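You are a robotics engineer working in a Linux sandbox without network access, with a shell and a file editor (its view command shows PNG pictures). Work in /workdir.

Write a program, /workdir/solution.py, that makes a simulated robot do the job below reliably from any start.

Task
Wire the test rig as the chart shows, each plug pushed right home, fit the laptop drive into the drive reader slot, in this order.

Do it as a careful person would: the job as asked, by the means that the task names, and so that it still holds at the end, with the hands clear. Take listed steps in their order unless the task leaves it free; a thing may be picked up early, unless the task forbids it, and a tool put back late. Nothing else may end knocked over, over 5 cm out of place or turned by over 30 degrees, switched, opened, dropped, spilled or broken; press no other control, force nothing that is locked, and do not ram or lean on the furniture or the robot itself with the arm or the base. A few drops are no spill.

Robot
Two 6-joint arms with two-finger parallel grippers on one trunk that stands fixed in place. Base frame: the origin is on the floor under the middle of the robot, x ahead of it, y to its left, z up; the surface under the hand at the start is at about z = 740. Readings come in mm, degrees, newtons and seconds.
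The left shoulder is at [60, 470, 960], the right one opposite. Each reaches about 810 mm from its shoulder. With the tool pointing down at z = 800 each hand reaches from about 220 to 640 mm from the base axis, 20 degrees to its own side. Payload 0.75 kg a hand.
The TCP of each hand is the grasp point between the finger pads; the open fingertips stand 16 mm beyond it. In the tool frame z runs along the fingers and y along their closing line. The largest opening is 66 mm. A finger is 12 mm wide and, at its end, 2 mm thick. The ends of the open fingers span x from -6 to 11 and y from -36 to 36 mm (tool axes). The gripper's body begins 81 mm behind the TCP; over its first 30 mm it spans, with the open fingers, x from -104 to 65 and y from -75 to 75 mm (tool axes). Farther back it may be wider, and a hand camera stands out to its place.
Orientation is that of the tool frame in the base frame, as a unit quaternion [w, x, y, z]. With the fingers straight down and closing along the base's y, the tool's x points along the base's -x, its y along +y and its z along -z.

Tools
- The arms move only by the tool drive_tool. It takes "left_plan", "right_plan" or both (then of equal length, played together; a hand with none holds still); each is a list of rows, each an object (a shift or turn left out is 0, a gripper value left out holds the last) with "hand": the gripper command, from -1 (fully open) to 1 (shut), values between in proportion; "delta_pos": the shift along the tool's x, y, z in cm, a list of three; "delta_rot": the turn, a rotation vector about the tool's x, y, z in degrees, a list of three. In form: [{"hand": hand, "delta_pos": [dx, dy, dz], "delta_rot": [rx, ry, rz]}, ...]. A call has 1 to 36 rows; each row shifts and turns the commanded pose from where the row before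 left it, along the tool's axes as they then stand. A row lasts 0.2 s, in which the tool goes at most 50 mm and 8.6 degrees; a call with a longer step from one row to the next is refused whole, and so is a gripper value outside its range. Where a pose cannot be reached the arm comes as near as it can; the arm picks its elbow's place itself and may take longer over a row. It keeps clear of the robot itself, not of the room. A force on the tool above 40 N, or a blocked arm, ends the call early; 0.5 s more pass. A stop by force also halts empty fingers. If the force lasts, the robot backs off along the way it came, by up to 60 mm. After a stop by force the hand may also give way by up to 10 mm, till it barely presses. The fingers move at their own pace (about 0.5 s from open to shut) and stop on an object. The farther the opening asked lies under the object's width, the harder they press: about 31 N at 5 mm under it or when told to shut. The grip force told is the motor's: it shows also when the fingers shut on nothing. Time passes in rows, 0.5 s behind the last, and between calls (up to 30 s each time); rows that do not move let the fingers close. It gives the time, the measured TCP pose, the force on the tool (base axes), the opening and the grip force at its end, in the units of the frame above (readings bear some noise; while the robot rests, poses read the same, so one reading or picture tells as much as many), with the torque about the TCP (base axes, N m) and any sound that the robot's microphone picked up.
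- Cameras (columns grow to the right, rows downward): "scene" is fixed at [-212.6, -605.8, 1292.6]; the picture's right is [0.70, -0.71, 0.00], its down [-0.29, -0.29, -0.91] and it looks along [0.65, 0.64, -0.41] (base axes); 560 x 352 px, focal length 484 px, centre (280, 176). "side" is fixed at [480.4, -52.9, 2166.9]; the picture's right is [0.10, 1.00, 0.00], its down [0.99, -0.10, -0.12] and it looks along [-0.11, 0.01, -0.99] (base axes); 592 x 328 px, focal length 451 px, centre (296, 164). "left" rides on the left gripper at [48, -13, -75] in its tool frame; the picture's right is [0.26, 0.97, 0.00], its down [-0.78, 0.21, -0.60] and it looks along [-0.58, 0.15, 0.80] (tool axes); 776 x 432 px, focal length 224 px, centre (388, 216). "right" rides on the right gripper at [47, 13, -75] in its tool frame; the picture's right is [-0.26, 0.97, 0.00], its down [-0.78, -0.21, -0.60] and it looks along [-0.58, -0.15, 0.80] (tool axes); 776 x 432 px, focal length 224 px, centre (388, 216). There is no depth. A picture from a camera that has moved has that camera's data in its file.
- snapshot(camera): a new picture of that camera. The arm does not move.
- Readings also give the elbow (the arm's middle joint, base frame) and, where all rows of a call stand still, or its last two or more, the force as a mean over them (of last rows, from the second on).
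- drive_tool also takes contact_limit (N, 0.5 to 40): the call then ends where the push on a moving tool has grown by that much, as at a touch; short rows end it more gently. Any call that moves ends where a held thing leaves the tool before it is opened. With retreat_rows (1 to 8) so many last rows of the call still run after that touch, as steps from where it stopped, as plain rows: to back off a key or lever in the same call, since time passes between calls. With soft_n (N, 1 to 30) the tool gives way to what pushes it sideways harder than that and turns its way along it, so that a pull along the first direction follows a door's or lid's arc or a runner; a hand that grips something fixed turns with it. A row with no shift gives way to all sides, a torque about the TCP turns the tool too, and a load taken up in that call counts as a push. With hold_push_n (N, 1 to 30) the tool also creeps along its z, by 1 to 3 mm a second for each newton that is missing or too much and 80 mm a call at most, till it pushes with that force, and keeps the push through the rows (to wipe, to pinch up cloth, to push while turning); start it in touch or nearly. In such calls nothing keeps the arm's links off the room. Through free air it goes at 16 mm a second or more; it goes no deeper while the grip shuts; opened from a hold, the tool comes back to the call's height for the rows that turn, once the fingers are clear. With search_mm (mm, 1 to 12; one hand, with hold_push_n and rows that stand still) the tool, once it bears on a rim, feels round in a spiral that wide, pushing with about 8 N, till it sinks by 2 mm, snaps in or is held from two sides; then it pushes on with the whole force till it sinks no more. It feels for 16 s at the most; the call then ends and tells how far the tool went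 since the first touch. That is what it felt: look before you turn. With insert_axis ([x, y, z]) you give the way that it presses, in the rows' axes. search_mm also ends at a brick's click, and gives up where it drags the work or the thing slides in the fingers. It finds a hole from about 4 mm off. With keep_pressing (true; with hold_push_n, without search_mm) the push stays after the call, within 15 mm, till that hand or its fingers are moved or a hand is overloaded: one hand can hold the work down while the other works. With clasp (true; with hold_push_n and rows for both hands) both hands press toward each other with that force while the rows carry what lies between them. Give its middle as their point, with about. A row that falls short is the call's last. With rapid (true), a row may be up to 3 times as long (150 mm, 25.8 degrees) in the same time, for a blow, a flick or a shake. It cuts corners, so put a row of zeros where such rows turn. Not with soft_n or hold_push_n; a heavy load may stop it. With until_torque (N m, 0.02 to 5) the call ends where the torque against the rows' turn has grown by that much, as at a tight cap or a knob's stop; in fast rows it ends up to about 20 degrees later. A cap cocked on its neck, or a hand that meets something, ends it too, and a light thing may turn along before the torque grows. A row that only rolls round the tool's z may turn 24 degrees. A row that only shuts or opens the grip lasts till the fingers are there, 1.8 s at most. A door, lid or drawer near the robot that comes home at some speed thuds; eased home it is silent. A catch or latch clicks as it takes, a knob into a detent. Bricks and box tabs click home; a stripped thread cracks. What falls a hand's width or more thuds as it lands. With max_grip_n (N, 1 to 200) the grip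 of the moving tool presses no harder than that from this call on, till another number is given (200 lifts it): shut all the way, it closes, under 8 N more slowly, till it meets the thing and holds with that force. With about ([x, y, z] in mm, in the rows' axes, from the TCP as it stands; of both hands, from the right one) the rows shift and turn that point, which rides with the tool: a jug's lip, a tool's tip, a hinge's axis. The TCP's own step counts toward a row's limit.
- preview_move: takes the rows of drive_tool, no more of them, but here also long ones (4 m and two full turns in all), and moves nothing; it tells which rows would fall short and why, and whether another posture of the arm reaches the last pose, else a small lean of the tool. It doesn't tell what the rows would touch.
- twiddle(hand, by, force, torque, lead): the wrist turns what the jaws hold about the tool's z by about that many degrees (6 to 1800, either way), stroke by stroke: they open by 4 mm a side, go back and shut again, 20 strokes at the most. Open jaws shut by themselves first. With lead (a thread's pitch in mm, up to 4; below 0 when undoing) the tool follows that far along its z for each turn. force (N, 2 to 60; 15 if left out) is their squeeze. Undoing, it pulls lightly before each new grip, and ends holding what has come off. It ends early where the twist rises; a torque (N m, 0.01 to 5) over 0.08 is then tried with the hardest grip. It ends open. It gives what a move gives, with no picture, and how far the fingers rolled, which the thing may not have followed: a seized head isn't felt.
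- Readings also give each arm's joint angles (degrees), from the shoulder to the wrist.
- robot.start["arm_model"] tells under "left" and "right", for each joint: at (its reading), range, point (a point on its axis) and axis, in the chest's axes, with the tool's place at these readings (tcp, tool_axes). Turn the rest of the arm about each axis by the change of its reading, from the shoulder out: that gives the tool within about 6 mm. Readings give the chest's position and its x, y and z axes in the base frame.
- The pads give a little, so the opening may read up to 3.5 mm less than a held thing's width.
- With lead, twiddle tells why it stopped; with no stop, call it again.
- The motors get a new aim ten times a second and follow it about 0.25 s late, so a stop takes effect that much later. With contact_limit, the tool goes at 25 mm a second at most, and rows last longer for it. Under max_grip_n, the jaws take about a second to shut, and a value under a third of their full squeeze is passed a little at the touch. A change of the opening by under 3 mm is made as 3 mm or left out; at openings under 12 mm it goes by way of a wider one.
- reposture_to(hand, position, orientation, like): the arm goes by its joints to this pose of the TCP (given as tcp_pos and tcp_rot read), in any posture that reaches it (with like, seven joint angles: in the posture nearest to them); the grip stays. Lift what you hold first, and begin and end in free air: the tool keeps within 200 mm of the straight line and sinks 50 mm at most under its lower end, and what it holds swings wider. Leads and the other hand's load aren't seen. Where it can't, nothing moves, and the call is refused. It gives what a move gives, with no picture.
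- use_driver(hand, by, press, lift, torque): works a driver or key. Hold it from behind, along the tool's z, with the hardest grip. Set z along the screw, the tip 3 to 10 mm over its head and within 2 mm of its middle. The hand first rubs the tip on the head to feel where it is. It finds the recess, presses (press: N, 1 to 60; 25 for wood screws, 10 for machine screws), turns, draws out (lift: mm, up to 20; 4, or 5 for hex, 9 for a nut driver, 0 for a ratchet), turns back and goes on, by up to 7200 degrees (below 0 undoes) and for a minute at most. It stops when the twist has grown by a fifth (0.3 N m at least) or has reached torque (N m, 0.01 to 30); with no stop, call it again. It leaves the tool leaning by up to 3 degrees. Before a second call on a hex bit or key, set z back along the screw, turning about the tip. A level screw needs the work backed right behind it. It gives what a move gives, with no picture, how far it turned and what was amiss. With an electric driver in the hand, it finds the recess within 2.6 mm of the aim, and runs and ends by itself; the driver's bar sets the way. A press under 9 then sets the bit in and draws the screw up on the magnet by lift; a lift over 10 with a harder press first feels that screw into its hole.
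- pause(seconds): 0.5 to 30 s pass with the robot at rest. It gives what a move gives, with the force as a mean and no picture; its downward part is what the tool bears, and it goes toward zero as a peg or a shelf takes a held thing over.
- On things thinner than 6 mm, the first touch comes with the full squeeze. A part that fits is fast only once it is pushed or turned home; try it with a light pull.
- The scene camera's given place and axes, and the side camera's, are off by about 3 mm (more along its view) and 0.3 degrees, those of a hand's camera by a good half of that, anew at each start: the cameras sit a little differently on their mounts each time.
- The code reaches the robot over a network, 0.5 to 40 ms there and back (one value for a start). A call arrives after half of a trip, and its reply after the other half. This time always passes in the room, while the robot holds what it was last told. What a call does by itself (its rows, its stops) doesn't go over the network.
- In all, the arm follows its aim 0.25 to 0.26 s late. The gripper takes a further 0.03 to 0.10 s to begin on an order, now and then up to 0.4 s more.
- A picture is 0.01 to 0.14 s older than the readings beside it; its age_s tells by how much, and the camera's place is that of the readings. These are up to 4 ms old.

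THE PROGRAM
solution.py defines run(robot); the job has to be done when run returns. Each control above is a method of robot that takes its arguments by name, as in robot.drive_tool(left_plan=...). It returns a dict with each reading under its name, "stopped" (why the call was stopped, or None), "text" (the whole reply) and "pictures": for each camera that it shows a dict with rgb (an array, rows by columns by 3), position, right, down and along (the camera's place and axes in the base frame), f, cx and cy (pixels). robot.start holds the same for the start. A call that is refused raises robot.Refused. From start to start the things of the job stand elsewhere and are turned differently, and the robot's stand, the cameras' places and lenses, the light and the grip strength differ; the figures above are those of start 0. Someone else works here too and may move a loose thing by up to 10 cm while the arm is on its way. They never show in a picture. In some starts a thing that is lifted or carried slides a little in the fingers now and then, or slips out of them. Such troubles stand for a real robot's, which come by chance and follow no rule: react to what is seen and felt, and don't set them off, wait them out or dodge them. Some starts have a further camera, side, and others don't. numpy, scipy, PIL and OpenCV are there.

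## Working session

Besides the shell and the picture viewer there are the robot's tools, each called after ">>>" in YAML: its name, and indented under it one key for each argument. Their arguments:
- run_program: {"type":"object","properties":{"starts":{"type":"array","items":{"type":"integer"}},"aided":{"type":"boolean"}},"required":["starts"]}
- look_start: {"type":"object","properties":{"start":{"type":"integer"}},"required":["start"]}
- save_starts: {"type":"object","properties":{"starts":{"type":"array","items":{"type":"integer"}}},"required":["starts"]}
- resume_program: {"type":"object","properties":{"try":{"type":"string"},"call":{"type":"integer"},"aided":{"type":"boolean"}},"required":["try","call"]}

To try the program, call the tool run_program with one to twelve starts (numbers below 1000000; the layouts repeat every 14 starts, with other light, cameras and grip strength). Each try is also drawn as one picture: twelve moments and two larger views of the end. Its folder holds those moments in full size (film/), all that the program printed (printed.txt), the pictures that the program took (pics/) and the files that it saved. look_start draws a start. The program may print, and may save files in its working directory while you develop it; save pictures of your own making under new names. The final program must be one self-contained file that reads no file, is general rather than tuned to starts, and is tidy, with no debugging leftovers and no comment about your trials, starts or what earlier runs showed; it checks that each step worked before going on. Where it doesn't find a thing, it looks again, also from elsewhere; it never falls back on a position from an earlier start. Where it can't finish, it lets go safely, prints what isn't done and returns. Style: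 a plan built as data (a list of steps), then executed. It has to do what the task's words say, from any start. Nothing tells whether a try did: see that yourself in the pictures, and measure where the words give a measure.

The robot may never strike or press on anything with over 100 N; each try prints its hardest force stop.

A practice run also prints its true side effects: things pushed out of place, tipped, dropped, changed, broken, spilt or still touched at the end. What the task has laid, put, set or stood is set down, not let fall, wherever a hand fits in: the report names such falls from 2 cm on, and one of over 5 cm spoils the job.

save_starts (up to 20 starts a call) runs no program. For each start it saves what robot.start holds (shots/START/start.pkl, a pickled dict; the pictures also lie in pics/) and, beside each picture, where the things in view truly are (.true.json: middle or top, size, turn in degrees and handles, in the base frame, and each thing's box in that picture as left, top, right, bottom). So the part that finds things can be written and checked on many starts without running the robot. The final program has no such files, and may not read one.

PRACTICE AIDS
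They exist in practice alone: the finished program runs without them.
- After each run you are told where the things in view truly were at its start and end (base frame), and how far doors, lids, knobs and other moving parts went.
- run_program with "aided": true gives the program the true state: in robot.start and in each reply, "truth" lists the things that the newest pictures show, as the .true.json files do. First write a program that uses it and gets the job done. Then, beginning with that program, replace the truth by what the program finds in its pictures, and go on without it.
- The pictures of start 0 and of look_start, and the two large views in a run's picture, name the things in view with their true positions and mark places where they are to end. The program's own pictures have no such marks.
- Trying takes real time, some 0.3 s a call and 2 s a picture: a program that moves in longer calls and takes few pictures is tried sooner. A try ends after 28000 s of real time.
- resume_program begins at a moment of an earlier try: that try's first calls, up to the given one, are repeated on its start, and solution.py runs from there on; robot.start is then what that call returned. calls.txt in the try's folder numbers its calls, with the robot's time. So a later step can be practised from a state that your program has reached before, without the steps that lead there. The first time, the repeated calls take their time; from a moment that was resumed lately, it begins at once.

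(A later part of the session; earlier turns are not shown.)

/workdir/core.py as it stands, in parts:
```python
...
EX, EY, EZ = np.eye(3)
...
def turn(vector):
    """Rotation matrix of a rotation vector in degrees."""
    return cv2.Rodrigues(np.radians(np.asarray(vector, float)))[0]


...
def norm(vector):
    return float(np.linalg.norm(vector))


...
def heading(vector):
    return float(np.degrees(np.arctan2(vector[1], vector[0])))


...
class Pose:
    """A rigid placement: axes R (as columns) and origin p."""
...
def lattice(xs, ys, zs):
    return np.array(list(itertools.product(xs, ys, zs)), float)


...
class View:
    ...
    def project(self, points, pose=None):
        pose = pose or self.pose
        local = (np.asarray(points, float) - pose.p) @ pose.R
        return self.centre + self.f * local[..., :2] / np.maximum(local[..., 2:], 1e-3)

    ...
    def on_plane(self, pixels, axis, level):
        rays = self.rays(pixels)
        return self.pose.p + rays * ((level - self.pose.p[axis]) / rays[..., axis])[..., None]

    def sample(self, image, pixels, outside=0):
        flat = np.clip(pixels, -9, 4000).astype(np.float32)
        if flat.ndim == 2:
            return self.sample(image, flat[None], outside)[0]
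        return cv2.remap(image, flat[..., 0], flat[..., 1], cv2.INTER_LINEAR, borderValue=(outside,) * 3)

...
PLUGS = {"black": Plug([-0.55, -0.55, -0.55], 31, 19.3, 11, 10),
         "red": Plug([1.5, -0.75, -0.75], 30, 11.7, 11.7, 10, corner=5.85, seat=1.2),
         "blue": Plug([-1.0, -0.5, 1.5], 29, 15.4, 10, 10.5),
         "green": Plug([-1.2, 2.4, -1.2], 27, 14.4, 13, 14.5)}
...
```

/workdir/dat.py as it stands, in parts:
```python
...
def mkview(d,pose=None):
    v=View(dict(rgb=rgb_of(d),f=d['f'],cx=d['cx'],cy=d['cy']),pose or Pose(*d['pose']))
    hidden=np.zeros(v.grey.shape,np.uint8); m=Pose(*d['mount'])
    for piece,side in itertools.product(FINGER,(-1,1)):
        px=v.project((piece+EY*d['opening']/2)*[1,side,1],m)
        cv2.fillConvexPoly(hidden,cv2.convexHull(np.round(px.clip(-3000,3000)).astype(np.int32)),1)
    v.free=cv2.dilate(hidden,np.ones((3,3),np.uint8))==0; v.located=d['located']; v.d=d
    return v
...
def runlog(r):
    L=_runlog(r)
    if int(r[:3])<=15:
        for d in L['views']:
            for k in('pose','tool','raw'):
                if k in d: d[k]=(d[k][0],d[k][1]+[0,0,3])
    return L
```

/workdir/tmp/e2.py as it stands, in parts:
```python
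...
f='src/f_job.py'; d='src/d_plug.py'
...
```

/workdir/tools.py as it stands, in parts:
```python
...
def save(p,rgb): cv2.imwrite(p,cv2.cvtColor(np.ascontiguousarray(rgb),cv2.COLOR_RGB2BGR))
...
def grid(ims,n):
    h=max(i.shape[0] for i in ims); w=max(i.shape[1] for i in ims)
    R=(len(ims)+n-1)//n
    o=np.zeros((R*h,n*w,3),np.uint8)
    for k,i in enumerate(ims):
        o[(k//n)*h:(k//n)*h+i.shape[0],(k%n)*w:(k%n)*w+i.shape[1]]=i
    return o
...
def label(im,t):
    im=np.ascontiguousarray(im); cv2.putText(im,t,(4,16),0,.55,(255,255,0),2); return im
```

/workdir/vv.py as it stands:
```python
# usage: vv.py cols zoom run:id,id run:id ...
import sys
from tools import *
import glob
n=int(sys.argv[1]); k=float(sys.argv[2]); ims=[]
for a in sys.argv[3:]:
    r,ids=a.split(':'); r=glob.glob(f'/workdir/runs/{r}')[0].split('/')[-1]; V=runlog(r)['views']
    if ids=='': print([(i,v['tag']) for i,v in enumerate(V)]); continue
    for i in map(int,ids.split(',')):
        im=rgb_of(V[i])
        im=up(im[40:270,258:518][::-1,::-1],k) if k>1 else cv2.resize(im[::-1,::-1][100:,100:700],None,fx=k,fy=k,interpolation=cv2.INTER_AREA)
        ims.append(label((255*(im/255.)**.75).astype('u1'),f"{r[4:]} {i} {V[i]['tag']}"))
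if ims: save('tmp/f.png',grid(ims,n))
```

>>> run_program:
  starts: [73,45,87,101,79,80,81,82,83,84,85,86]

```text
start 73: the program ran to its end; ended at 927 s after 582 calls; force stops 3, the hardest at 40 N; side effects: none; picture: runs/028_start73/film.png
truly, at the start (base frame, mm): black video lead middle [378.0, 200.0, 743.0]; black plug middle [430.0, 243.0, 745.0], turned -64.0 degrees; black plug middle [471.0, 160.0, 745.0], turned -63.0 degrees; red power lead middle [295.0, 96.0, 741.0]; red plug middle [357.0, 158.0, 746.0], turned -76.0 degrees; red plug middle [379.0, 70.0, 746.0], turned -76.0 degrees; blue usb lead middle [331.0, -32.0, 743.0]; blue plug middle [409.0, 7.0, 745.0], turned -95.0 degrees; blue plug middle [402.0, -84.0, 745.0], turned -95.0 degrees; green network lead middle [319.0, -212.0, 743.0]; green plug middle [405.0, -189.0, 746.0], turned -106.0 degrees; green plug middle [380.0, -278.0, 746.0], turned -106.0 degrees; laptop drive middle [455.0, -374.0, 795.0], turned -140.0 degrees; drive reader slot top [542.0, -195.0, 811.0], turned -90.0 degrees; drive holder middle [455.0, -374.0, 753.0], turned -140.0 degrees; wiring chart middle [718.0, -8.0, 873.0], turned -86.0 degrees
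truly, at the end (base frame, mm): black video lead middle [427.0, 152.0, 774.0]; black plug middle [485.0, 231.0, 751.0], turned -41.0 degrees; black plug middle [482.0, 69.0, 778.0], turned -90.0 degrees; red power lead middle [409.0, 80.0, 772.0]; red plug middle [484.0, 134.0, 779.0], turned -89.0 degrees; red plug middle [484.0, 27.0, 778.0], turned -90.0 degrees; blue usb lead middle [413.0, -128.0, 764.0]; blue plug middle [484.0, -57.0, 778.0], turned -90.0 degrees; blue plug middle [484.0, -195.0, 778.0], turned -90.0 degrees; green network lead middle [423.0, -198.0, 765.0]; green plug middle [486.0, -99.0, 778.0], turned -88.0 degrees; green plug middle [487.0, -291.0, 778.0], turned -90.0 degrees; laptop drive middle [455.0, -374.0, 795.0], turned -140.0 degrees; drive reader slot top [542.0, -195.0, 811.0], turned -90.0 degrees; drive holder middle [455.0, -374.0, 753.0], turned -140.0 degrees; battery shell middle [346.0, -545.0, 747.0], turned -2.0 degrees
Trouble with plug 7 of 8: a cable lies across a red plug
Trouble with plug 7 of 8: a cable lies across a red plug
Trouble with plug 8 of 8: a black plug was not found
Trouble with plug 8 of 8: a black plug was not found
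Trouble with plug 8 of 8: a black plug was not found
Trouble with plug 8 of 8: stopped in row 10 (left hand): the force on the tool passed its limit at 40 N (the readings are from after the stop); the commanded pose is now the measured one
Trouble with the check of the wiring: a black plug was not found
Trouble with the check of the wiring: a black plug was not found
Trouble with the check of the wiring: a black plug was not found
Trouble with the check of the wiring: a black plug was not found
Trouble with the check of the wiring: a black plug was not found
Not done: the check of the wiring
Not done: the black lead in the monitor's VIDEO socket
Not done: the drive in the reader's slot

start 45: the program ran to its end; ended at 624 s after 385 calls; force stops 2, the hardest at 40 N; side effects: none; picture: runs/028_start45/film.png
truly, at the start (base frame, mm): black video lead middle [378.0, 200.0, 743.0]; black plug middle [430.0, 243.0, 745.0], turned -64.0 degrees; black plug middle [471.0, 160.0, 745.0], turned -63.0 degrees; red power lead middle [295.0, 96.0, 741.0]; red plug middle [357.0, 158.0, 746.0], turned -76.0 degrees; red plug middle [379.0, 70.0, 746.0], turned -76.0 degrees; blue usb lead middle [331.0, -32.0, 743.0]; blue plug middle [409.0, 7.0, 745.0], turned -95.0 degrees; blue plug middle [402.0, -84.0, 745.0], turned -95.0 degrees; green network lead middle [319.0, -212.0, 743.0]; green plug middle [405.0, -189.0, 746.0], turned -106.0 degrees; green plug middle [380.0, -278.0, 746.0], turned -106.0 degrees; laptop drive middle [455.0, -374.0, 795.0], turned -140.0 degrees; drive reader slot top [542.0, -195.0, 811.0], turned -90.0 degrees; drive holder middle [455.0, -374.0, 753.0], turned -140.0 degrees; wiring chart middle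 [718.0, -8.0, 873.0], turned -86.0 degrees
truly, at the end (base frame, mm): black video lead middle [419.0, 167.0, 768.0]; black plug middle [482.0, 245.0, 778.0], turned -90.0 degrees; black plug middle [482.0, 69.0, 778.0], turned -90.0 degrees; red power lead middle [409.0, 80.0, 766.0]; red plug middle [484.0, 134.0, 778.0], turned -90.0 degrees; red plug middle [483.0, 27.0, 777.0], turned -90.0 degrees; blue usb lead middle [414.0, -128.0, 761.0]; blue plug middle [484.0, -57.0, 778.0], turned -90.0 degrees; blue plug middle [484.0, -195.0, 778.0], turned -90.0 degrees; green network lead middle [425.0, -199.0, 764.0]; green plug middle [486.0, -99.0, 778.0], turned -91.0 degrees; green plug middle [487.0, -291.0, 778.0], turned -90.0 degrees; laptop drive middle [541.0, -196.0, 861.0], turned -91.0 degrees; drive reader slot top [542.0, -195.0, 811.0], turned -90.0 degrees; drive holder middle [454.0, -375.0, 753.0], turned -140.0 degrees; battery shell middle [346.0, -545.0, 747.0], turned -2.0 degrees

start 87: the program ran to its end; ended at 953 s after 604 calls; force stops 2, the hardest at 40 N; side effects: none; picture: runs/028_start87/film.png
truly, at the start (base frame, mm): black video lead middle [378.0, 200.0, 743.0]; black plug middle [430.0, 243.0, 745.0], turned -64.0 degrees; black plug middle [471.0, 160.0, 745.0], turned -64.0 degrees; red power lead middle [295.0, 96.0, 741.0]; red plug middle [357.0, 158.0, 746.0], turned -76.0 degrees; red plug middle [379.0, 70.0, 746.0], turned -76.0 degrees; blue usb lead middle [331.0, -32.0, 743.0]; blue plug middle [409.0, 7.0, 745.0], turned -95.0 degrees; blue plug middle [402.0, -85.0, 745.0], turned -95.0 degrees; green network lead middle [319.0, -212.0, 743.0]; green plug middle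 [405.0, -189.0, 746.0], turned -106.0 degrees; green plug middle [380.0, -278.0, 746.0], turned -106.0 degrees; laptop drive middle [455.0, -375.0, 795.0], turned -140.0 degrees; drive reader slot top [541.0, -195.0, 811.0], turned -90.0 degrees; drive holder middle [455.0, -375.0, 753.0], turned -140.0 degrees; battery shell middle [346.0, -545.0, 747.0], turned -2.0 degrees
truly, at the end (base frame, mm): black video lead middle [429.0, 152.0, 773.0]; black plug middle [487.0, 233.0, 751.0], turned -35.0 degrees; black plug middle [482.0, 69.0, 778.0], turned -90.0 degrees; red power lead middle [409.0, 80.0, 773.0]; red plug middle [484.0, 134.0, 778.0], turned -90.0 degrees; red plug middle [484.0, 27.0, 778.0], turned -90.0 degrees; blue usb lead middle [414.0, -128.0, 765.0]; blue plug middle [484.0, -57.0, 778.0], turned -90.0 degrees; blue plug middle [483.0, -195.0, 778.0], turned -90.0 degrees; green network lead middle [422.0, -198.0, 767.0]; green plug middle [486.0, -100.0, 778.0], turned -87.0 degrees; green plug middle [487.0, -291.0, 778.0], turned -90.0 degrees; laptop drive middle [455.0, -375.0, 795.0], turned -140.0 degrees; drive reader slot top [541.0, -195.0, 811.0], turned -90.0 degrees; drive holder middle [455.0, -375.0, 753.0], turned -140.0 degrees; battery shell middle [346.0, -545.0, 747.0], turned -2.0 degrees
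Trouble with plug 7 of 8: a cable lies across a red plug
Trouble with plug 8 of 8: a black plug was not found
Trouble with plug 8 of 8: a black plug was not found
Trouble with plug 8 of 8: a black plug was not found
Trouble with plug 8 of 8: a black plug was not found
Trouble with the check of the wiring: a black plug lies out of reach
Trouble with the check of the wiring: a black plug was not found
Trouble with the check of the wiring: a black plug was not found
Trouble with the check of the wiring: a black plug lies out of reach
Trouble with the check of the wiring: a black plug was not found
Not done: the check of the wiring
Not done: the black lead in the monitor's VIDEO socket
Not done: the drive in the reader's slot

start 101: the program ran to its end; ended at 680 s after 408 calls; force stops 1, the hardest at 40 N; side effects: none; picture: runs/028_start101/film.png
truly, at the start (base frame, mm): black video lead middle [378.0, 200.0, 743.0]; black plug middle [430.0, 243.0, 745.0], turned -64.0 degrees; black plug middle [471.0, 160.0, 745.0], turned -63.0 degrees; red power lead middle [295.0, 96.0, 741.0]; red plug middle [357.0, 158.0, 746.0], turned -76.0 degrees; red plug middle [379.0, 70.0, 746.0], turned -76.0 degrees; blue usb lead middle [331.0, -32.0, 743.0]; blue plug middle [409.0, 7.0, 745.0], turned -95.0 degrees; blue plug middle [402.0, -84.0, 745.0], turned -95.0 degrees; green network lead middle [319.0, -212.0, 743.0]; green plug middle [405.0, -189.0, 746.0], turned -106.0 degrees; green plug middle [380.0, -278.0, 746.0], turned -106.0 degrees; laptop drive middle [455.0, -374.0, 795.0], turned -140.0 degrees; drive reader slot top [542.0, -195.0, 811.0], turned -90.0 degrees; wiring chart middle [718.0, -8.0, 873.0], turned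 -86.0 degrees; drive holder middle [455.0, -374.0, 753.0], turned -140.0 degrees
truly, at the end (base frame, mm): black video lead middle [418.0, 167.0, 768.0]; black plug middle [482.0, 245.0, 778.0], turned -90.0 degrees; black plug middle [482.0, 69.0, 778.0], turned -90.0 degrees; red power lead middle [409.0, 81.0, 773.0]; red plug middle [484.0, 134.0, 778.0], turned -90.0 degrees; red plug middle [484.0, 27.0, 778.0], turned -91.0 degrees; blue usb lead middle [412.0, -127.0, 766.0]; blue plug middle [484.0, -57.0, 778.0], turned -90.0 degrees; blue plug middle [484.0, -195.0, 778.0], turned -90.0 degrees; green network lead middle [420.0, -202.0, 770.0]; green plug middle [486.0, -100.0, 778.0], turned -88.0 degrees; green plug middle [487.0, -291.0, 778.0], turned -90.0 degrees; laptop drive middle [541.0, -195.0, 861.0], turned -90.0 degrees; drive reader slot top [542.0, -195.0, 811.0], turned -90.0 degrees; drive holder middle [455.0, -374.0, 753.0], turned -140.0 degrees; battery shell middle [346.0, -545.0, 747.0], turned -2.0 degrees
Trouble with plug 7 of 8: a cable lies across a red plug

start 79: the program ran to its end; ended at 548 s after 335 calls; force stops 0; side effects: none; picture: runs/028_start79/film.png
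truly, at the start (base frame, mm): black video lead middle [387.0, 153.0, 743.0]; black plug middle [431.0, 230.0, 745.0], turned -61.0 degrees; black plug middle [475.0, 149.0, 745.0], turned -61.0 degrees; red power lead middle [374.0, -48.0, 743.0]; red plug middle [449.0, -1.0, 746.0], turned -89.0 degrees; red plug middle [450.0, -93.0, 746.0], turned -89.0 degrees; blue usb lead middle [369.0, -219.0, 745.0]; blue plug middle [428.0, -142.0, 745.0], turned -75.0 degrees; blue plug middle [452.0, -231.0, 745.0], turned -75.0 degrees; green network lead middle [344.0, -336.0, 743.0]; green plug middle [386.0, -257.0, 746.0], turned -58.0 degrees; green plug middle [434.0, -335.0, 746.0], turned -58.0 degrees; laptop drive middle [400.0, -434.0, 795.0], turned -132.0 degrees; drive reader slot top [541.0, -245.0, 811.0], turned -90.0 degrees; drive holder middle [400.0, -434.0, 753.0], turned -132.0 degrees; wiring chart middle [711.0, -80.0, 873.0], turned -87.0 degrees
truly, at the end (base frame, mm): black video lead middle [416.0, 105.0, 771.0]; black plug middle [482.0, 195.0, 778.0], turned -89.0 degrees; black plug middle [482.0, 19.0, 778.0], turned -90.0 degrees; red power lead middle [409.0, 30.0, 769.0]; red plug middle [484.0, 84.0, 778.0], turned -90.0 degrees; red plug middle [484.0, -23.0, 778.0], turned -90.0 degrees; blue usb lead middle [409.0, -187.0, 773.0]; blue plug middle [483.0, -107.0, 778.0], turned -90.0 degrees; blue plug middle [484.0, -245.0, 778.0], turned -90.0 degrees; green network lead middle [421.0, -245.0, 769.0]; green plug middle [487.0, -149.0, 778.0], turned -90.0 degrees; green plug middle [486.0, -341.0, 778.0], turned -90.0 degrees; laptop drive middle [542.0, -245.0, 861.0], turned -90.0 degrees; drive reader slot top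 [541.0, -245.0, 811.0], turned -90.0 degrees; drive holder middle [399.0, -434.0, 753.0], turned -133.0 degrees; caddy middle [417.0, 575.0, 755.0], turned -90.0 degrees

start 80: the program ran to its end; ended at 530 s after 327 calls; force stops 2, the hardest at 40 N; side effects: none; picture: runs/028_start80/film.png
truly, at the start (base frame, mm): black video lead middle [384.0, 248.0, 743.0]; black plug middle [469.0, 267.0, 745.0], turned -109.0 degrees; black plug middle [440.0, 180.0, 745.0], turned -109.0 degrees; red power lead middle [328.0, 79.0, 743.0]; red plug middle [396.0, 135.0, 746.0], turned -83.0 degrees; red plug middle [408.0, 43.0, 746.0], turned -83.0 degrees; blue usb lead middle [395.0, -40.0, 743.0]; blue plug middle [473.0, 1.0, 745.0], turned -93.0 degrees; blue plug middle [467.0, -90.0, 745.0], turned -93.0 degrees; green network lead middle [297.0, -183.0, 742.0]; green plug middle [380.0, -150.0, 746.0], turned -99.0 degrees; green plug middle [365.0, -241.0, 746.0], turned -99.0 degrees; laptop drive middle [437.0, -380.0, 795.0], turned -97.0 degrees; drive reader slot top [541.0, -195.0, 811.0], turned -90.0 degrees; drive holder middle [437.0, -380.0, 753.0], turned -97.0 degrees
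truly, at the end (base frame, mm): black video lead middle [416.0, 156.0, 769.0]; black plug middle [482.0, 245.0, 778.0], turned -90.0 degrees; black plug middle [482.0, 69.0, 778.0], turned -90.0 degrees; red power lead middle [410.0, 80.0, 764.0]; red plug middle [484.0, 134.0, 777.0], turned -90.0 degrees; red plug middle [484.0, 27.0, 777.0], turned -90.0 degrees; blue usb lead middle [412.0, -126.0, 770.0]; blue plug middle [484.0, -57.0, 778.0], turned -90.0 degrees; blue plug middle [484.0, -195.0, 778.0], turned -90.0 degrees; green network lead middle [422.0, -197.0, 767.0]; green plug middle [487.0, -99.0, 778.0], turned -90.0 degrees; green plug middle [486.0, -291.0, 778.0], turned -90.0 degrees; laptop drive middle [541.0, -196.0, 861.0], turned -91.0 degrees; drive reader slot top [541.0, -195.0, 811.0], turned -90.0 degrees; drive holder middle [437.0, -380.0, 753.0], turned -97.0 degrees; battery shell middle [346.0, -545.0, 747.0], turned -2.0 degrees

start 81: the program ran to its end; ended at 563 s after 338 calls; force stops 0; side effects: none; picture: runs/028_start81/film.png
truly, at the start (base frame, mm): black video lead middle [317.0, 227.0, 744.0]; black plug middle [359.0, 303.0, 745.0], turned -61.0 degrees; black plug middle [405.0, 224.0, 746.0], turned -61.0 degrees; red power lead middle [358.0, 151.0, 743.0]; red plug middle [443.0, 174.0, 746.0], turned -107.0 degrees; red plug middle [417.0, 85.0, 746.0], turned -107.0 degrees; blue usb lead middle [389.0, -50.0, 743.0]; blue plug middle [477.0, -43.0, 745.0], turned -117.0 degrees; blue plug middle [435.0, -125.0, 745.0], turned -117.0 degrees; green network lead middle [387.0, -283.0, 743.0]; green plug middle [454.0, -224.0, 746.0], turned -79.0 degrees; green plug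 middle [471.0, -314.0, 746.0], turned -79.0 degrees; laptop drive middle [406.0, -394.0, 795.0], turned -118.0 degrees; drive reader slot top [541.0, -195.0, 811.0], turned -90.0 degrees; drive holder middle [406.0, -394.0, 753.0], turned -118.0 degrees; battery shell middle [346.0, -545.0, 747.0], turned -2.0 degrees
truly, at the end (base frame, mm): black video lead middle [416.0, 155.0, 772.0]; black plug middle [482.0, 245.0, 779.0], turned -90.0 degrees; black plug middle [482.0, 69.0, 778.0], turned -90.0 degrees; red power lead middle [409.0, 81.0, 770.0]; red plug middle [483.0, 134.0, 779.0], turned -90.0 degrees; red plug middle [484.0, 27.0, 778.0], turned -91.0 degrees; blue usb lead middle [412.0, -125.0, 766.0]; blue plug middle [483.0, -57.0, 778.0], turned -90.0 degrees; blue plug middle [483.0, -195.0, 778.0], turned -90.0 degrees; green network lead middle [421.0, -195.0, 769.0]; green plug middle [487.0, -99.0, 778.0], turned -90.0 degrees; green plug middle [486.0, -291.0, 778.0], turned -90.0 degrees; laptop drive middle [541.0, -196.0, 861.0], turned -91.0 degrees; drive reader slot top [541.0, -195.0, 811.0], turned -90.0 degrees; drive holder middle [406.0, -394.0, 753.0], turned -118.0 degrees; battery shell middle [346.0, -545.0, 747.0], turned -2.0 degrees

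start 82: the program ran to its end; ended at 621 s after 363 calls; force stops 0; side effects: none; picture: runs/028_start82/film.png
truly, at the start (base frame, mm): black video lead middle [344.0, 280.0, 743.0]; black plug middle [406.0, 343.0, 745.0], turned -76.0 degrees; black plug middle [428.0, 254.0, 745.0], turned -76.0 degrees; red power lead middle [308.0, 84.0, 742.0]; red plug middle [355.0, 155.0, 746.0], turned -68.0 degrees; red plug middle [400.0, 71.0, 746.0], turned -69.0 degrees; blue usb lead middle [343.0, 0.0, 744.0]; blue plug middle [425.0, 13.0, 745.0], turned -116.0 degrees; blue plug middle [396.0, -75.0, 745.0], turned -115.0 degrees; green network lead middle [349.0, -221.0, 743.0]; green plug middle [434.0, -191.0, 746.0], turned -102.0 degrees; green plug middle [415.0, -282.0, 746.0], turned -101.0 degrees; laptop drive middle [414.0, -374.0, 795.0], turned -138.0 degrees; drive reader slot top [541.0, -195.0, 811.0], turned -90.0 degrees; drive holder middle [414.0, -374.0, 753.0], turned -138.0 degrees
truly, at the end (base frame, mm): black video lead middle [416.0, 155.0, 770.0]; black plug middle [483.0, 245.0, 778.0], turned -90.0 degrees; black plug middle [482.0, 69.0, 778.0], turned -91.0 degrees; red power lead middle [412.0, 76.0, 765.0]; red plug middle [484.0, 134.0, 779.0], turned -90.0 degrees; red plug middle [484.0, 27.0, 778.0], turned -91.0 degrees; blue usb lead middle [411.0, -122.0, 770.0]; blue plug middle [484.0, -57.0, 778.0], turned -90.0 degrees; blue plug middle [483.0, -195.0, 778.0], turned -90.0 degrees; green network lead middle [421.0, -194.0, 767.0]; green plug middle [487.0, -99.0, 778.0], turned -90.0 degrees; green plug middle [486.0, -291.0, 778.0], turned -91.0 degrees; laptop drive middle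 [541.0, -196.0, 861.0], turned -91.0 degrees; drive reader slot top [541.0, -195.0, 811.0], turned -90.0 degrees; drive holder middle [414.0, -375.0, 753.0], turned -138.0 degrees; battery shell middle [346.0, -545.0, 747.0], turned -2.0 degrees

start 83: the program ran to its end; ended at 716 s after 463 calls; force stops 5, the hardest at 40 N; side effects: none; picture: runs/028_start83/film.png
truly, at the start (base frame, mm): black video lead middle [387.0, 317.0, 743.0]; black plug middle [475.0, 322.0, 745.0], turned -118.0 degrees; black plug middle [432.0, 241.0, 745.0], turned -118.0 degrees; red power lead middle [376.0, 83.0, 743.0]; red plug middle [432.0, 151.0, 746.0], turned -71.0 degrees; red plug middle [462.0, 64.0, 746.0], turned -71.0 degrees; blue usb lead middle [355.0, -5.0, 744.0]; blue plug middle [442.0, 7.0, 746.0], turned -114.0 degrees; blue plug middle [404.0, -80.0, 745.0], turned -116.0 degrees; green network lead middle [389.0, -181.0, 743.0]; green plug middle [477.0, -172.0, 746.0], turned -116.0 degrees; green plug middle [440.0, -255.0, 746.0], turned -115.0 degrees; laptop drive middle [438.0, -401.0, 795.0], turned -145.0 degrees; drive reader slot top [542.0, -195.0, 811.0], turned -90.0 degrees; drive holder middle [438.0, -401.0, 753.0], turned -145.0 degrees; battery shell middle [346.0, -545.0, 747.0], turned -2.0 degrees
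truly, at the end (base frame, mm): black video lead middle [415.0, 157.0, 771.0]; black plug middle [482.0, 245.0, 778.0], turned -90.0 degrees; black plug middle [482.0, 70.0, 778.0], turned -91.0 degrees; red power lead middle [409.0, 79.0, 770.0]; red plug middle [484.0, 134.0, 778.0], turned -90.0 degrees; red plug middle [484.0, 27.0, 778.0], turned -89.0 degrees; blue usb lead middle [411.0, -125.0, 770.0]; blue plug middle [484.0, -57.0, 778.0], turned -90.0 degrees; blue plug middle [484.0, -195.0, 778.0], turned -90.0 degrees; green network lead middle [421.0, -195.0, 767.0]; green plug middle [486.0, -99.0, 778.0], turned -89.0 degrees; green plug middle [487.0, -291.0, 778.0], turned -90.0 degrees; laptop drive middle [542.0, -195.0, 861.0], turned -91.0 degrees; drive reader slot top [542.0, -195.0, 811.0], turned -90.0 degrees; drive holder middle [438.0, -401.0, 753.0], turned -145.0 degrees; battery shell middle [346.0, -545.0, 747.0], turned -2.0 degrees

start 84: the program ran to its end; ended at 564 s after 345 calls; force stops 3, the hardest at 40 N; side effects: none; picture: runs/028_start84/film.png
truly, at the start (base frame, mm): black video lead middle [388.0, 305.0, 743.0]; black plug middle [475.0, 318.0, 745.0], turned -113.0 degrees; black plug middle [439.0, 233.0, 745.0], turned -113.0 degrees; red power lead middle [358.0, 151.0, 743.0]; red plug middle [446.0, 156.0, 746.0], turned -118.0 degrees; red plug middle [403.0, 75.0, 746.0], turned -118.0 degrees; blue usb lead middle [376.0, -166.0, 743.0]; blue plug middle [457.0, -129.0, 745.0], turned -94.0 degrees; blue plug middle [446.0, -215.0, 745.0], turned -94.0 degrees; green network lead middle [381.0, -209.0, 744.0]; green plug middle [466.0, -179.0, 746.0], turned -100.0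 degrees; green plug middle [447.0, -269.0, 746.0], turned -100.0 degrees; laptop drive middle [448.0, -382.0, 795.0], turned -103.0 degrees; drive reader slot top [541.0, -195.0, 811.0], turned -90.0 degrees; wiring chart middle [696.0, 26.0, 873.0], turned -94.0 degrees; drive holder middle [448.0, -382.0, 753.0], turned -103.0 degrees
truly, at the end (base frame, mm): black video lead middle [416.0, 156.0, 772.0]; black plug middle [482.0, 245.0, 779.0], turned -90.0 degrees; black plug middle [483.0, 69.0, 778.0], turned -90.0 degrees; red power lead middle [409.0, 80.0, 769.0]; red plug middle [484.0, 134.0, 778.0], turned -90.0 degrees; red plug middle [484.0, 27.0, 778.0], turned -90.0 degrees; blue usb lead middle [413.0, -125.0, 766.0]; blue plug middle [483.0, -57.0, 778.0], turned -90.0 degrees; blue plug middle [484.0, -195.0, 778.0], turned -90.0 degrees; green network lead middle [421.0, -195.0, 769.0]; green plug middle [487.0, -99.0, 778.0], turned -90.0 degrees; green plug middle [487.0, -291.0, 778.0], turned -90.0 degrees; laptop drive middle [541.0, -196.0, 861.0], turned -91.0 degrees; drive reader slot top [541.0, -195.0, 811.0], turned -90.0 degrees; drive holder middle [448.0, -382.0, 753.0], turned -103.0 degrees; battery shell middle [346.0, -545.0, 747.0], turned -2.0 degrees

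start 85: the program ran to its end; ended at 595 s after 355 calls; force stops 0; side effects: none; picture: runs/028_start85/film.png
truly, at the start (base frame, mm): black video lead middle [376.0, 249.0, 743.0]; black plug middle [464.0, 254.0, 745.0], turned -118.0 degrees; black plug middle [420.0, 173.0, 745.0], turned -118.0 degrees; red power lead middle [325.0, 9.0, 743.0]; red plug middle [387.0, 71.0, 746.0], turned -76.0 degrees; red plug middle [409.0, -18.0, 746.0], turned -76.0 degrees; blue usb lead middle [378.0, -242.0, 743.0]; blue plug middle [427.0, -170.0, 745.0], turned -66.0 degrees; blue plug middle [465.0, -254.0, 745.0], turned -66.0 degrees; green network lead middle [317.0, -312.0, 743.0]; green plug middle [396.0, -269.0, 747.0], turned -92.0 degrees; green plug middle [393.0, -361.0, 746.0], turned -92.0 degrees; laptop drive middle [401.0, -512.0, 795.0], turned -142.0 degrees; drive reader slot top [542.0, -295.0, 811.0], turned -90.0 degrees; drive holder middle [401.0, -512.0, 753.0], turned -142.0 degrees
truly, at the end (base frame, mm): black video lead middle [416.0, 56.0, 770.0]; black plug middle [482.0, 145.0, 778.0], turned -90.0 degrees; black plug middle [482.0, -31.0, 778.0], turned -91.0 degrees; red power lead middle [409.0, -19.0, 769.0]; red plug middle [484.0, 34.0, 777.0], turned -91.0 degrees; red plug middle [483.0, -73.0, 778.0], turned -91.0 degrees; blue usb lead middle [412.0, -226.0, 766.0]; blue plug middle [484.0, -157.0, 778.0], turned -90.0 degrees; blue plug middle [483.0, -295.0, 778.0], turned -90.0 degrees; green network lead middle [420.0, -295.0, 770.0]; green plug middle [487.0, -199.0, 778.0], turned -90.0 degrees; green plug middle [487.0, -391.0, 778.0], turned -90.0 degrees; laptop drive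 middle [542.0, -295.0, 861.0], turned -90.0 degrees; drive reader slot top [542.0, -295.0, 811.0], turned -90.0 degrees; drive holder middle [401.0, -512.0, 753.0], turned -142.0 degrees; caddy middle [417.0, 525.0, 755.0], turned -90.0 degrees

start 86: the program ran to its end; ended at 610 s after 371 calls; force stops 5, the hardest at 40 N; side effects: none; picture: runs/028_start86/film.png
truly, at the start (base frame, mm): black video lead middle [379.0, 286.0, 743.0]; black plug middle [448.0, 340.0, 745.0], turned -84.0 degrees; black plug middle [458.0, 248.0, 745.0], turned -84.0 degrees; red power lead middle [381.0, 35.0, 743.0]; red plug middle [427.0, 110.0, 746.0], turned -63.0 degrees; red plug middle [469.0, 28.0, 746.0], turned -63.0 degrees; blue usb lead middle [341.0, -48.0, 743.0]; blue plug middle [402.0, 15.0, 745.0], turned -76.0 degrees; blue plug middle [425.0, -74.0, 745.0], turned -76.0 degrees; green network lead middle [379.0, -253.0, 743.0]; green plug middle [445.0, -192.0, 746.0], turned -78.0 degrees; green plug middle [464.0, -283.0, 746.0], turned -78.0 degrees; laptop drive middle [454.0, -380.0, 795.0], turned -90.0 degrees; drive reader slot top [542.0, -195.0, 811.0], turned -90.0 degrees; drive holder middle [454.0, -380.0, 753.0], turned -90.0 degrees; wiring chart middle [709.0, -5.0, 873.0], turned -83.0 degrees
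truly, at the end (base frame, mm): black video lead middle [416.0, 156.0, 770.0]; black plug middle [482.0, 245.0, 778.0], turned -90.0 degrees; black plug middle [482.0, 70.0, 778.0], turned -90.0 degrees; red power lead middle [409.0, 80.0, 767.0]; red plug middle [484.0, 134.0, 778.0], turned -90.0 degrees; red plug middle [484.0, 27.0, 778.0], turned -90.0 degrees; blue usb lead middle [412.0, -126.0, 770.0]; blue plug middle [484.0, -57.0, 778.0], turned -90.0 degrees; blue plug middle [484.0, -195.0, 778.0], turned -90.0 degrees; green network lead middle [421.0, -195.0, 766.0]; green plug middle [486.0, -99.0, 778.0], turned -89.0 degrees; green plug middle [487.0, -291.0, 778.0], turned -90.0 degrees; laptop drive middle [540.0, -194.0, 861.0], turned -90.0 degrees; drive reader slot top [542.0, -195.0, 811.0], turned -90.0 degrees; drive holder middle [454.0, -380.0, 753.0], turned -90.0 degrees; battery shell middle [346.0, -545.0, 747.0], turned -2.0 degrees
```

```bash
cd /workdir; python sm.py 028_start73 028_start87 028_start101 | cut -c1-220 | grep -v "^ wide\|^check" | head -150
```

```text
##### 028_start101 gre96 blu0 blu0 blu138 gre-96 red222 bla264 red329 red329 red329 red329 bla440 bla440 | drive grips 1 lowerings 1 ['[-0.0,-1.9,0.3,-0.1,-0.1,0.1] 1.00'] ['wired 8 t 680.2']
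== blue 0 [-81.8,109.6] -4 t=101 hazard [0.7,0.7] view 18
 grasp right cost -0.1 [-16.1,0.0,14.0] 25 48
 tow right [-85.2,109.8] 15.4 -4 [27.5,-47.6,0.0] to [-54.3,61.9] -4
 down [0.2,0.6,0.6,-0.2,0.1,-0.5] grip 14.8
== blue 138 [-87.6,172.5] 55 t=176 hazard [0.0,0.0] view 25
 grasp right cost 0.0 [-16.1,0.0,14.0] 25 48
 above [-0.4,0.4,0.3,-0.0,-0.7,0.1] 1.00
 near [-0.7,0.6,0.3,-0.4,0.7,0.3] 1.00
 down [-0.1,0.6,0.1,0.0,-0.4,-0.2] grip 14.8
  hold 0.98 [1.0,-0.1,0.0,-0.1,0.2,-0.2]   hold 0.98 [-0.5,-0.0,0.6,-0.1,0.1,-0.1] 
  at [138.0,0.0] [-2.4,0.5,0.9] [0.2,0.3,-0.5] [0.8,1.5,-1.0] 0.9/28 0.9/30 1.0/34 NOSNAP
  hold 1.00 [0.5,-0.1,-0.4,-0.0,-0.0,0.1]   hold 0.98 [-0.7,-0.0,0.5,0.1,-0.0,-0.4] 
  at [138.0,0.0] [-2.2,-0.5,-0.0] [0.4,-0.0,-0.5] [1.1,0.5,0.2] 1.3/23 2.7/20 4.0/23 5.5/26 8.7/27 snap
== red 329 [-130.1,357.4] 61 t=392 hazard [0.0,0.0] view 48
 grasp left cost -0.0 [-16.1,0.0,13.2] 25 48
 tow left [-140.5,338.7] 11.7 61 [55.0,0.0,0.0] to [-75.1,357.4] 61
 down [-0.5,0.7,-0.4,0.5,0.1,0.0] grip 10.6
== red 329 [-72.9,355.1] 42 t=422 hazard [0.0,0.0] view 50
 grasp left cost -0.0 [-16.1,0.0,13.2] 25 48
 above [-0.4,-0.2,0.7,-1.0,0.7,-0.4] 0.89
!! Trouble with plug 7 of 8: a cable lies across a red plug call 263 view 52
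== red 329 [-72.7,355.0] 42 t=432 hazard [0.0,0.0] view 52
 grasp left cost -0.0 [-16.1,0.0,13.2] 25 48
 tow left [-105.8,324.1] 4.5 54 [-55.0,0.0,0.0] to [-116.5,335.1] 15
 down [-1.0,0.3,-0.5,-0.2,-0.3,0.2] grip 1.9
== black 440 [-8.1,440.5] 53 t=510 hazard [0.0,0.0] view 60
 grasp left cost -0.1 [-16.1,0.0,13.5] 25 48
 tow left [-34.8,402.6] 4.5 65 [-47.6,27.5,0.0] to [-35.3,431.9] 4
 down [0.3,-0.6,1.8,-0.2,-0.1,-0.3] grip 2.7
##### 028_start73 gre96 blu0 blu0 gre-96 blu138 red222 bla264 red329 red329 red329 red329 red329 bla440 | drive grips 0 lowerings 0 [] ['wired 7 t 927.1']
== blue 0 [-81.9,109.4] -4 t=103 hazard [0.7,0.7] view 18
 grasp right cost -0.1 [-16.1,0.0,14.0] 25 48
 tow right [-85.3,109.7] 15.4 -4 [27.5,-47.6,0.0] to [-54.4,61.8] -4
 down [-0.0,1.1,-0.2,-0.9,0.0,0.4] grip 14.8
== red 329 [-129.7,358.2] 62 t=374 hazard [0.0,0.0] view 46
 grasp left cost -0.0 [-16.1,0.0,13.2] 25 48
 above [0.4,-0.4,-0.0,-0.3,0.4,0.1] 0.93
!! Trouble with plug 7 of 8: a cable lies across a red plug call 235 view 48
== red 329 [-129.6,358.2] 62 t=385 hazard [0.0,0.0] view 48
 grasp left cost -0.0 [-16.1,0.0,13.2] 25 48
 tow left [-139.7,339.4] 11.7 62 [55.0,0.0,0.0] to [-74.6,358.2] 62
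 down [0.8,-0.9,0.7,-0.4,-0.3,0.3] grip 10.4
== red 329 [-72.5,359.4] 46 t=410 hazard [0.0,0.0] view 50
 grasp left cost -0.0 [-16.1,0.0,13.2] 25 48
 above [-0.8,-0.1,0.6,-1.2,1.6,-0.4] 0.88
!! Trouble with plug 7 of 8: a cable lies across a red plug call 255 view 52
== red 329 [-72.7,359.3] 46 t=421 hazard [0.0,0.0] view 52
 grasp left cost -0.0 [-16.1,0.0,13.2] 25 48
 tow left [-98.5,332.2] 7.3 46 [-30.0,0.0,0.0] to [-93.8,346.4] 23
 down [1.7,-1.0,1.1,0.3,0.2,0.1] grip 5.6
== red 329 [-101.6,359.5] 48 t=448 hazard [0.0,0.0] view 54
 grasp left cost -0.0 [-16.1,0.0,13.2] 25 48
 above [-0.1,-0.3,0.3,-1.1,1.0,-0.1] 1.00
 near [-0.8,-0.4,0.7,-0.4,1.7,0.0] 1.00
 down [-0.6,-0.6,0.3,0.4,0.3,0.3] grip 10.6
 draw out -30
  hold 1.00 [2.9,0.1,-1.2,0.0,-3.0,-0.6]  SLID  hold 1.00 [0.7,0.1,-0.4,0.0,-1.1,-0.2]   hold 1.00 [-1.0,0.1,0.5,0.1,0.6,0.1] 
  at [329.0,0.0] [-1.9,-0.2,0.5] [-0.4,-0.2,0.2] [1.4,0.4,0.0] 2.4/13 3.3/17 4.7/20 6.8/24 9.3/19 11.7/27 snap
!! Trouble with plug 8 of 8: a black plug was not found call 325 view 68
!! Trouble with plug 8 of 8: a black plug was not found call 343 view 76
!! Trouble with plug 8 of 8: a black plug was not found call 361 view 84
== black 440 [20.8,439.9] 8 t=598 hazard [0.0,0.0] view 87
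 grasp left cost -0.1 [-16.1,0.0,13.5] 25 48
 tow left [-21.1,433.9] 7.3 8 [-55.0,0.0,0.0] to [-33.8,435.8] 2
!! Trouble with plug 8 of 8: stopped in row 10 (left hand): the force on the tool passed its limit at 40 N (the readings are from after the stop); the commanded pose is now the measured one call 379 view 89
!! Trouble with the check of the wiring: a black plug was not found call 419 view 107
!! Trouble with the check of the wiring: a black plug was not found call 459 view 125
!! Trouble with the check of the wiring: a black plug was not found call 499 view 143
!! Trouble with the check of the wiring: a black plug was not found call 539 view 161
!! Trouble with the check of the wiring: a black plug was not found call 579 view 179
!! Not done: the check of the wiring call 581 view 179
!! Not done: the black lead in the monitor's VIDEO socket call 582 view 179
!! Not done: the drive in the reader's slot call 582 view 179
##### 028_start87 gre96 blu0 blu0 gre-96 blu138 red222 bla264 red329 red329 red329 red329 bla440 bla440 bla440 | drive grips 0 lowerings 0 [] ['wired 7 t 952.7']
== blue 0 [-82.0,109.3] -5 t=102 hazard [0.7,0.7] view 18
 grasp right cost -0.1 [-16.1,0.0,14.0] 25 48
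 tow right [-85.4,109.6] 15.4 -5 [27.5,-47.6,0.0] to [-54.5,61.7] -5
 down [0.3,1.6,0.6,-0.8,0.1,-0.4] grip 14.9
== green -96 [-102.3,-19.9] -53 t=172 hazard [0.8,0.8] view 25
 grasp right cost -0.2 [-16.1,0.0,12.5] 25 48
 above [-0.1,-3.3,-0.2,-15.2,0.4,-5.7] 0.65
 near [0.1,-2.1,-0.4,-16.3,-0.1,-4.0] 0.53
 down [-0.1,-0.6,0.0,-0.3,0.1,0.2] grip 13.8
 draw out -30
  hold 0.94 [-0.8,0.0,0.5,-0.5,2.7,-1.2]   hold 1.00 [-0.4,0.1,0.3,-0.6,0.8,-0.3] 
  at [-96.0,0.0] [-1.2,0.5,0.3] [-0.5,3.3,-1.5] [0.5,-0.1,0.3] 2.2/13 2.8/17 3.9/20 6.0/21 7.5/31 8.1/36 8.3/34 8.5/38 8.5/37 8.6/38 8.5/7 NOSNAP STOP
  hold 1.00 [-0.3,0.0,-0.0,0.1,0.2,0.6]   hold 1.00 [-0.2,0.0,-0.1,-0.0,-0.3,0.2] 
  at [-96.0,0.0] [-2.5,-0.6,0.2] [0.3,-0.3,0.7] [1.5,-0.3,-0.0] 2.9/15 4.1/17 6.4/21 8.0/29 9.0/31 12.6/28 snap
== red 329 [-129.8,357.3] 61 t=393 hazard [0.0,0.0] view 48
 grasp left cost -0.0 [-16.1,0.0,13.2] 25 48
 tow left [-140.2,338.6] 11.7 61 [55.0,0.0,0.0] to [-74.8,357.3] 61
 down [1.2,-0.3,0.1,0.8,0.6,0.1] grip 10.5
== red 329 [-71.7,355.1] 42 t=424 hazard [0.0,0.0] view 50
 grasp left cost -0.0 [-16.1,0.0,13.2] 25 48
 above [-0.3,-0.1,0.4,-1.0,2.0,0.0] 0.84
!! Trouble with plug 7 of 8: a cable lies across a red plug call 271 view 52
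== red 329 [-71.8,355.1] 43 t=434 hazard [0.0,0.0] view 52
 grasp left cost -0.0 [-16.1,0.0,13.2] 25 48
 tow left [-104.9,324.0] 4.5 49 [-30.0,0.0,0.0] to [-93.1,342.1] 24
 down [1.1,-0.2,0.5,0.5,0.4,-0.1] grip 1.9
== red 329 [-102.7,356.3] 48 t=457 hazard [0.0,0.0] view 54
 grasp left cost -0.0 [-16.1,0.0,13.2] 25 48
 above [-0.1,-0.2,0.3,-0.6,-0.2,-0.0] 1.00
 near [-1.1,-0.3,0.9,-0.2,1.1,0.2] 1.00
 down [0.4,-0.9,0.7,0.6,0.4,0.1] grip 10.8
  hold 1.00 [1.7,0.1,-0.4,-0.0,-1.2,-0.5]   hold 1.00 [-0.3,-0.1,-0.0,-0.0,0.1,-0.0] 
  at [329.0,0.0] [-2.2,0.2,0.4] [-0.4,-1.1,-0.1] [0.7,-0.4,0.5] 2.2/14 3.5/16 5.0/16 6.0/25 10.4/25 snap
!! Trouble with plug 8 of 8: a black plug was not found call 333 view 67
!! Trouble with plug 8 of 8: a black plug was not found call 351 view 75
!! Trouble with plug 8 of 8: a black plug was not found call 369 view 83
== black 440 [21.9,436.2] -4 t=601 hazard [0.0,0.0] view 86
 grasp left cost -0.1 [-16.1,0.0,13.5] 25 48
 tow left [-20.3,439.1] 7.3 -4 [-55.0,0.0,0.0] to [-33.0,438.2] -1
 landed [3.0,-2.8,16.4,-0.8,-1.2,0.4]
!! Trouble with plug 8 of 8: a black plug was not found call 405 view 96
== black 440 [-14.9,411.0] -121 t=698 hazard [0.0,0.0] view 111
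!! Trouble with the check of the wiring: a black plug lies out of reach call 441 view 112
!! Trouble with the check of the wiring: a black plug was not found call 481 view 130
!! Trouble with the check of the wiring: a black plug was not found call 521 view 148
== black 440 [-14.2,410.3] -115 t=884 hazard [0.0,0.0] view 165
!! Trouble with the check of the wiring: a black plug lies out of reach call 561 view 166
!! Trouble with the check of the wiring: a black plug was not found call 601 view 184
!! Not done: the check of the wiring call 603 view 184
!! Not done: the black lead in the monitor's VIDEO socket call 604 view 184
!! Not done: the drive in the reader's slot call 604 view 184
```

```bash
cd /workdir && python vv.py 2 1 028_start87:48,50,52,54,60,86 028_start73:60,87
```

```text
(no output)
```

View /workdir/tmp/f.png

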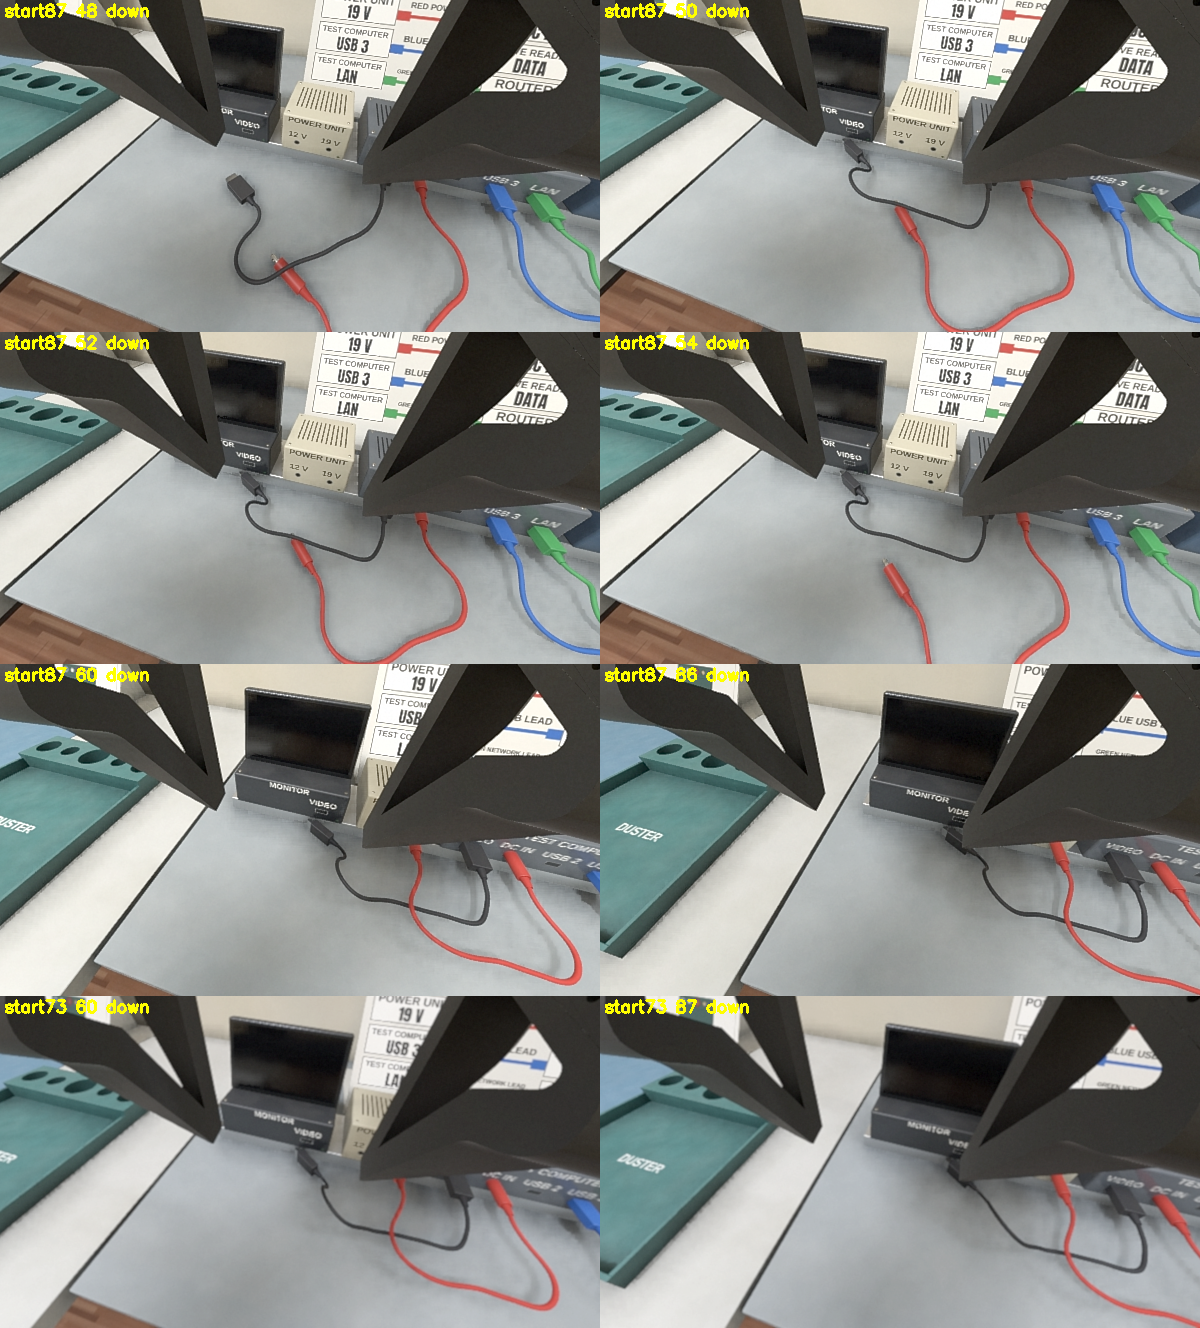

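```bash
cd /workdir && cat > an53.py <<'EOF'
from dat import *
def trace(self, view, here, steps):
    mask, found = self.mask(view) * view.free, []
    ahead = lattice(range(-12, -2, 2), (-1, 0, 1), [3 - self.height / 2])
    for _ in range(steps):
        ways = [here @ Pose(turn(EZ * angle)) for angle in sorted(range(-42, 43, 6), key=abs)]
        shares = [view.sample(mask, view.project(way(ahead))).mean() for way in ways]
        here = ways[np.argmax(shares)] @ Pose(p=-EX * 7)
        if max(shares) < 0.4 or here.p[0] > 0 or any(norm(here.p - old.p) < 5 for old in found):
            break
        found.append(here)
    return found
def from_end(plug,view,pose):
    front,back=view.on_plane(view.project(pose([[-plug.length,0,0],[-plug.length-10,0,0]])),2,3.0)
    return trace(plug,view,Pose(turn(EZ*heading(front-back)),[*back[:2],plug.height/2]),70)
import sys
ims=[]
for a in sys.argv[1:]:
    r,c,y,ids=a.split(':'); V=runlog(r)['views']; plug=PLUGS[c]
    for i in map(int,ids.split(',')):
        v=mkview(V[i]); t=from_end(plug,v,Pose(p=[0,float(y),38]))
        im=np.ascontiguousarray((255*(v.rgb/255)**.75).astype('u1'))
        for p in t: cv2.circle(im,tuple(np.round(v.project([*p.p[:2],3])).astype(int)),1,(255,255,0),-1)
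        ims.append(label(im[::-1,::-1][190:,170:570],f'{r[9:]} {i} y{V[i]["tool"][1][1]:.0f} n{len(t)}'))
save('tmp/f.png',grid(ims,3))
EOF
python an53.py 028_start87:black:264:48,60,61,62,63,64,65,66,67 028_start73:black:264:61,62,63,64,65,66
```

```text
(no output)
```

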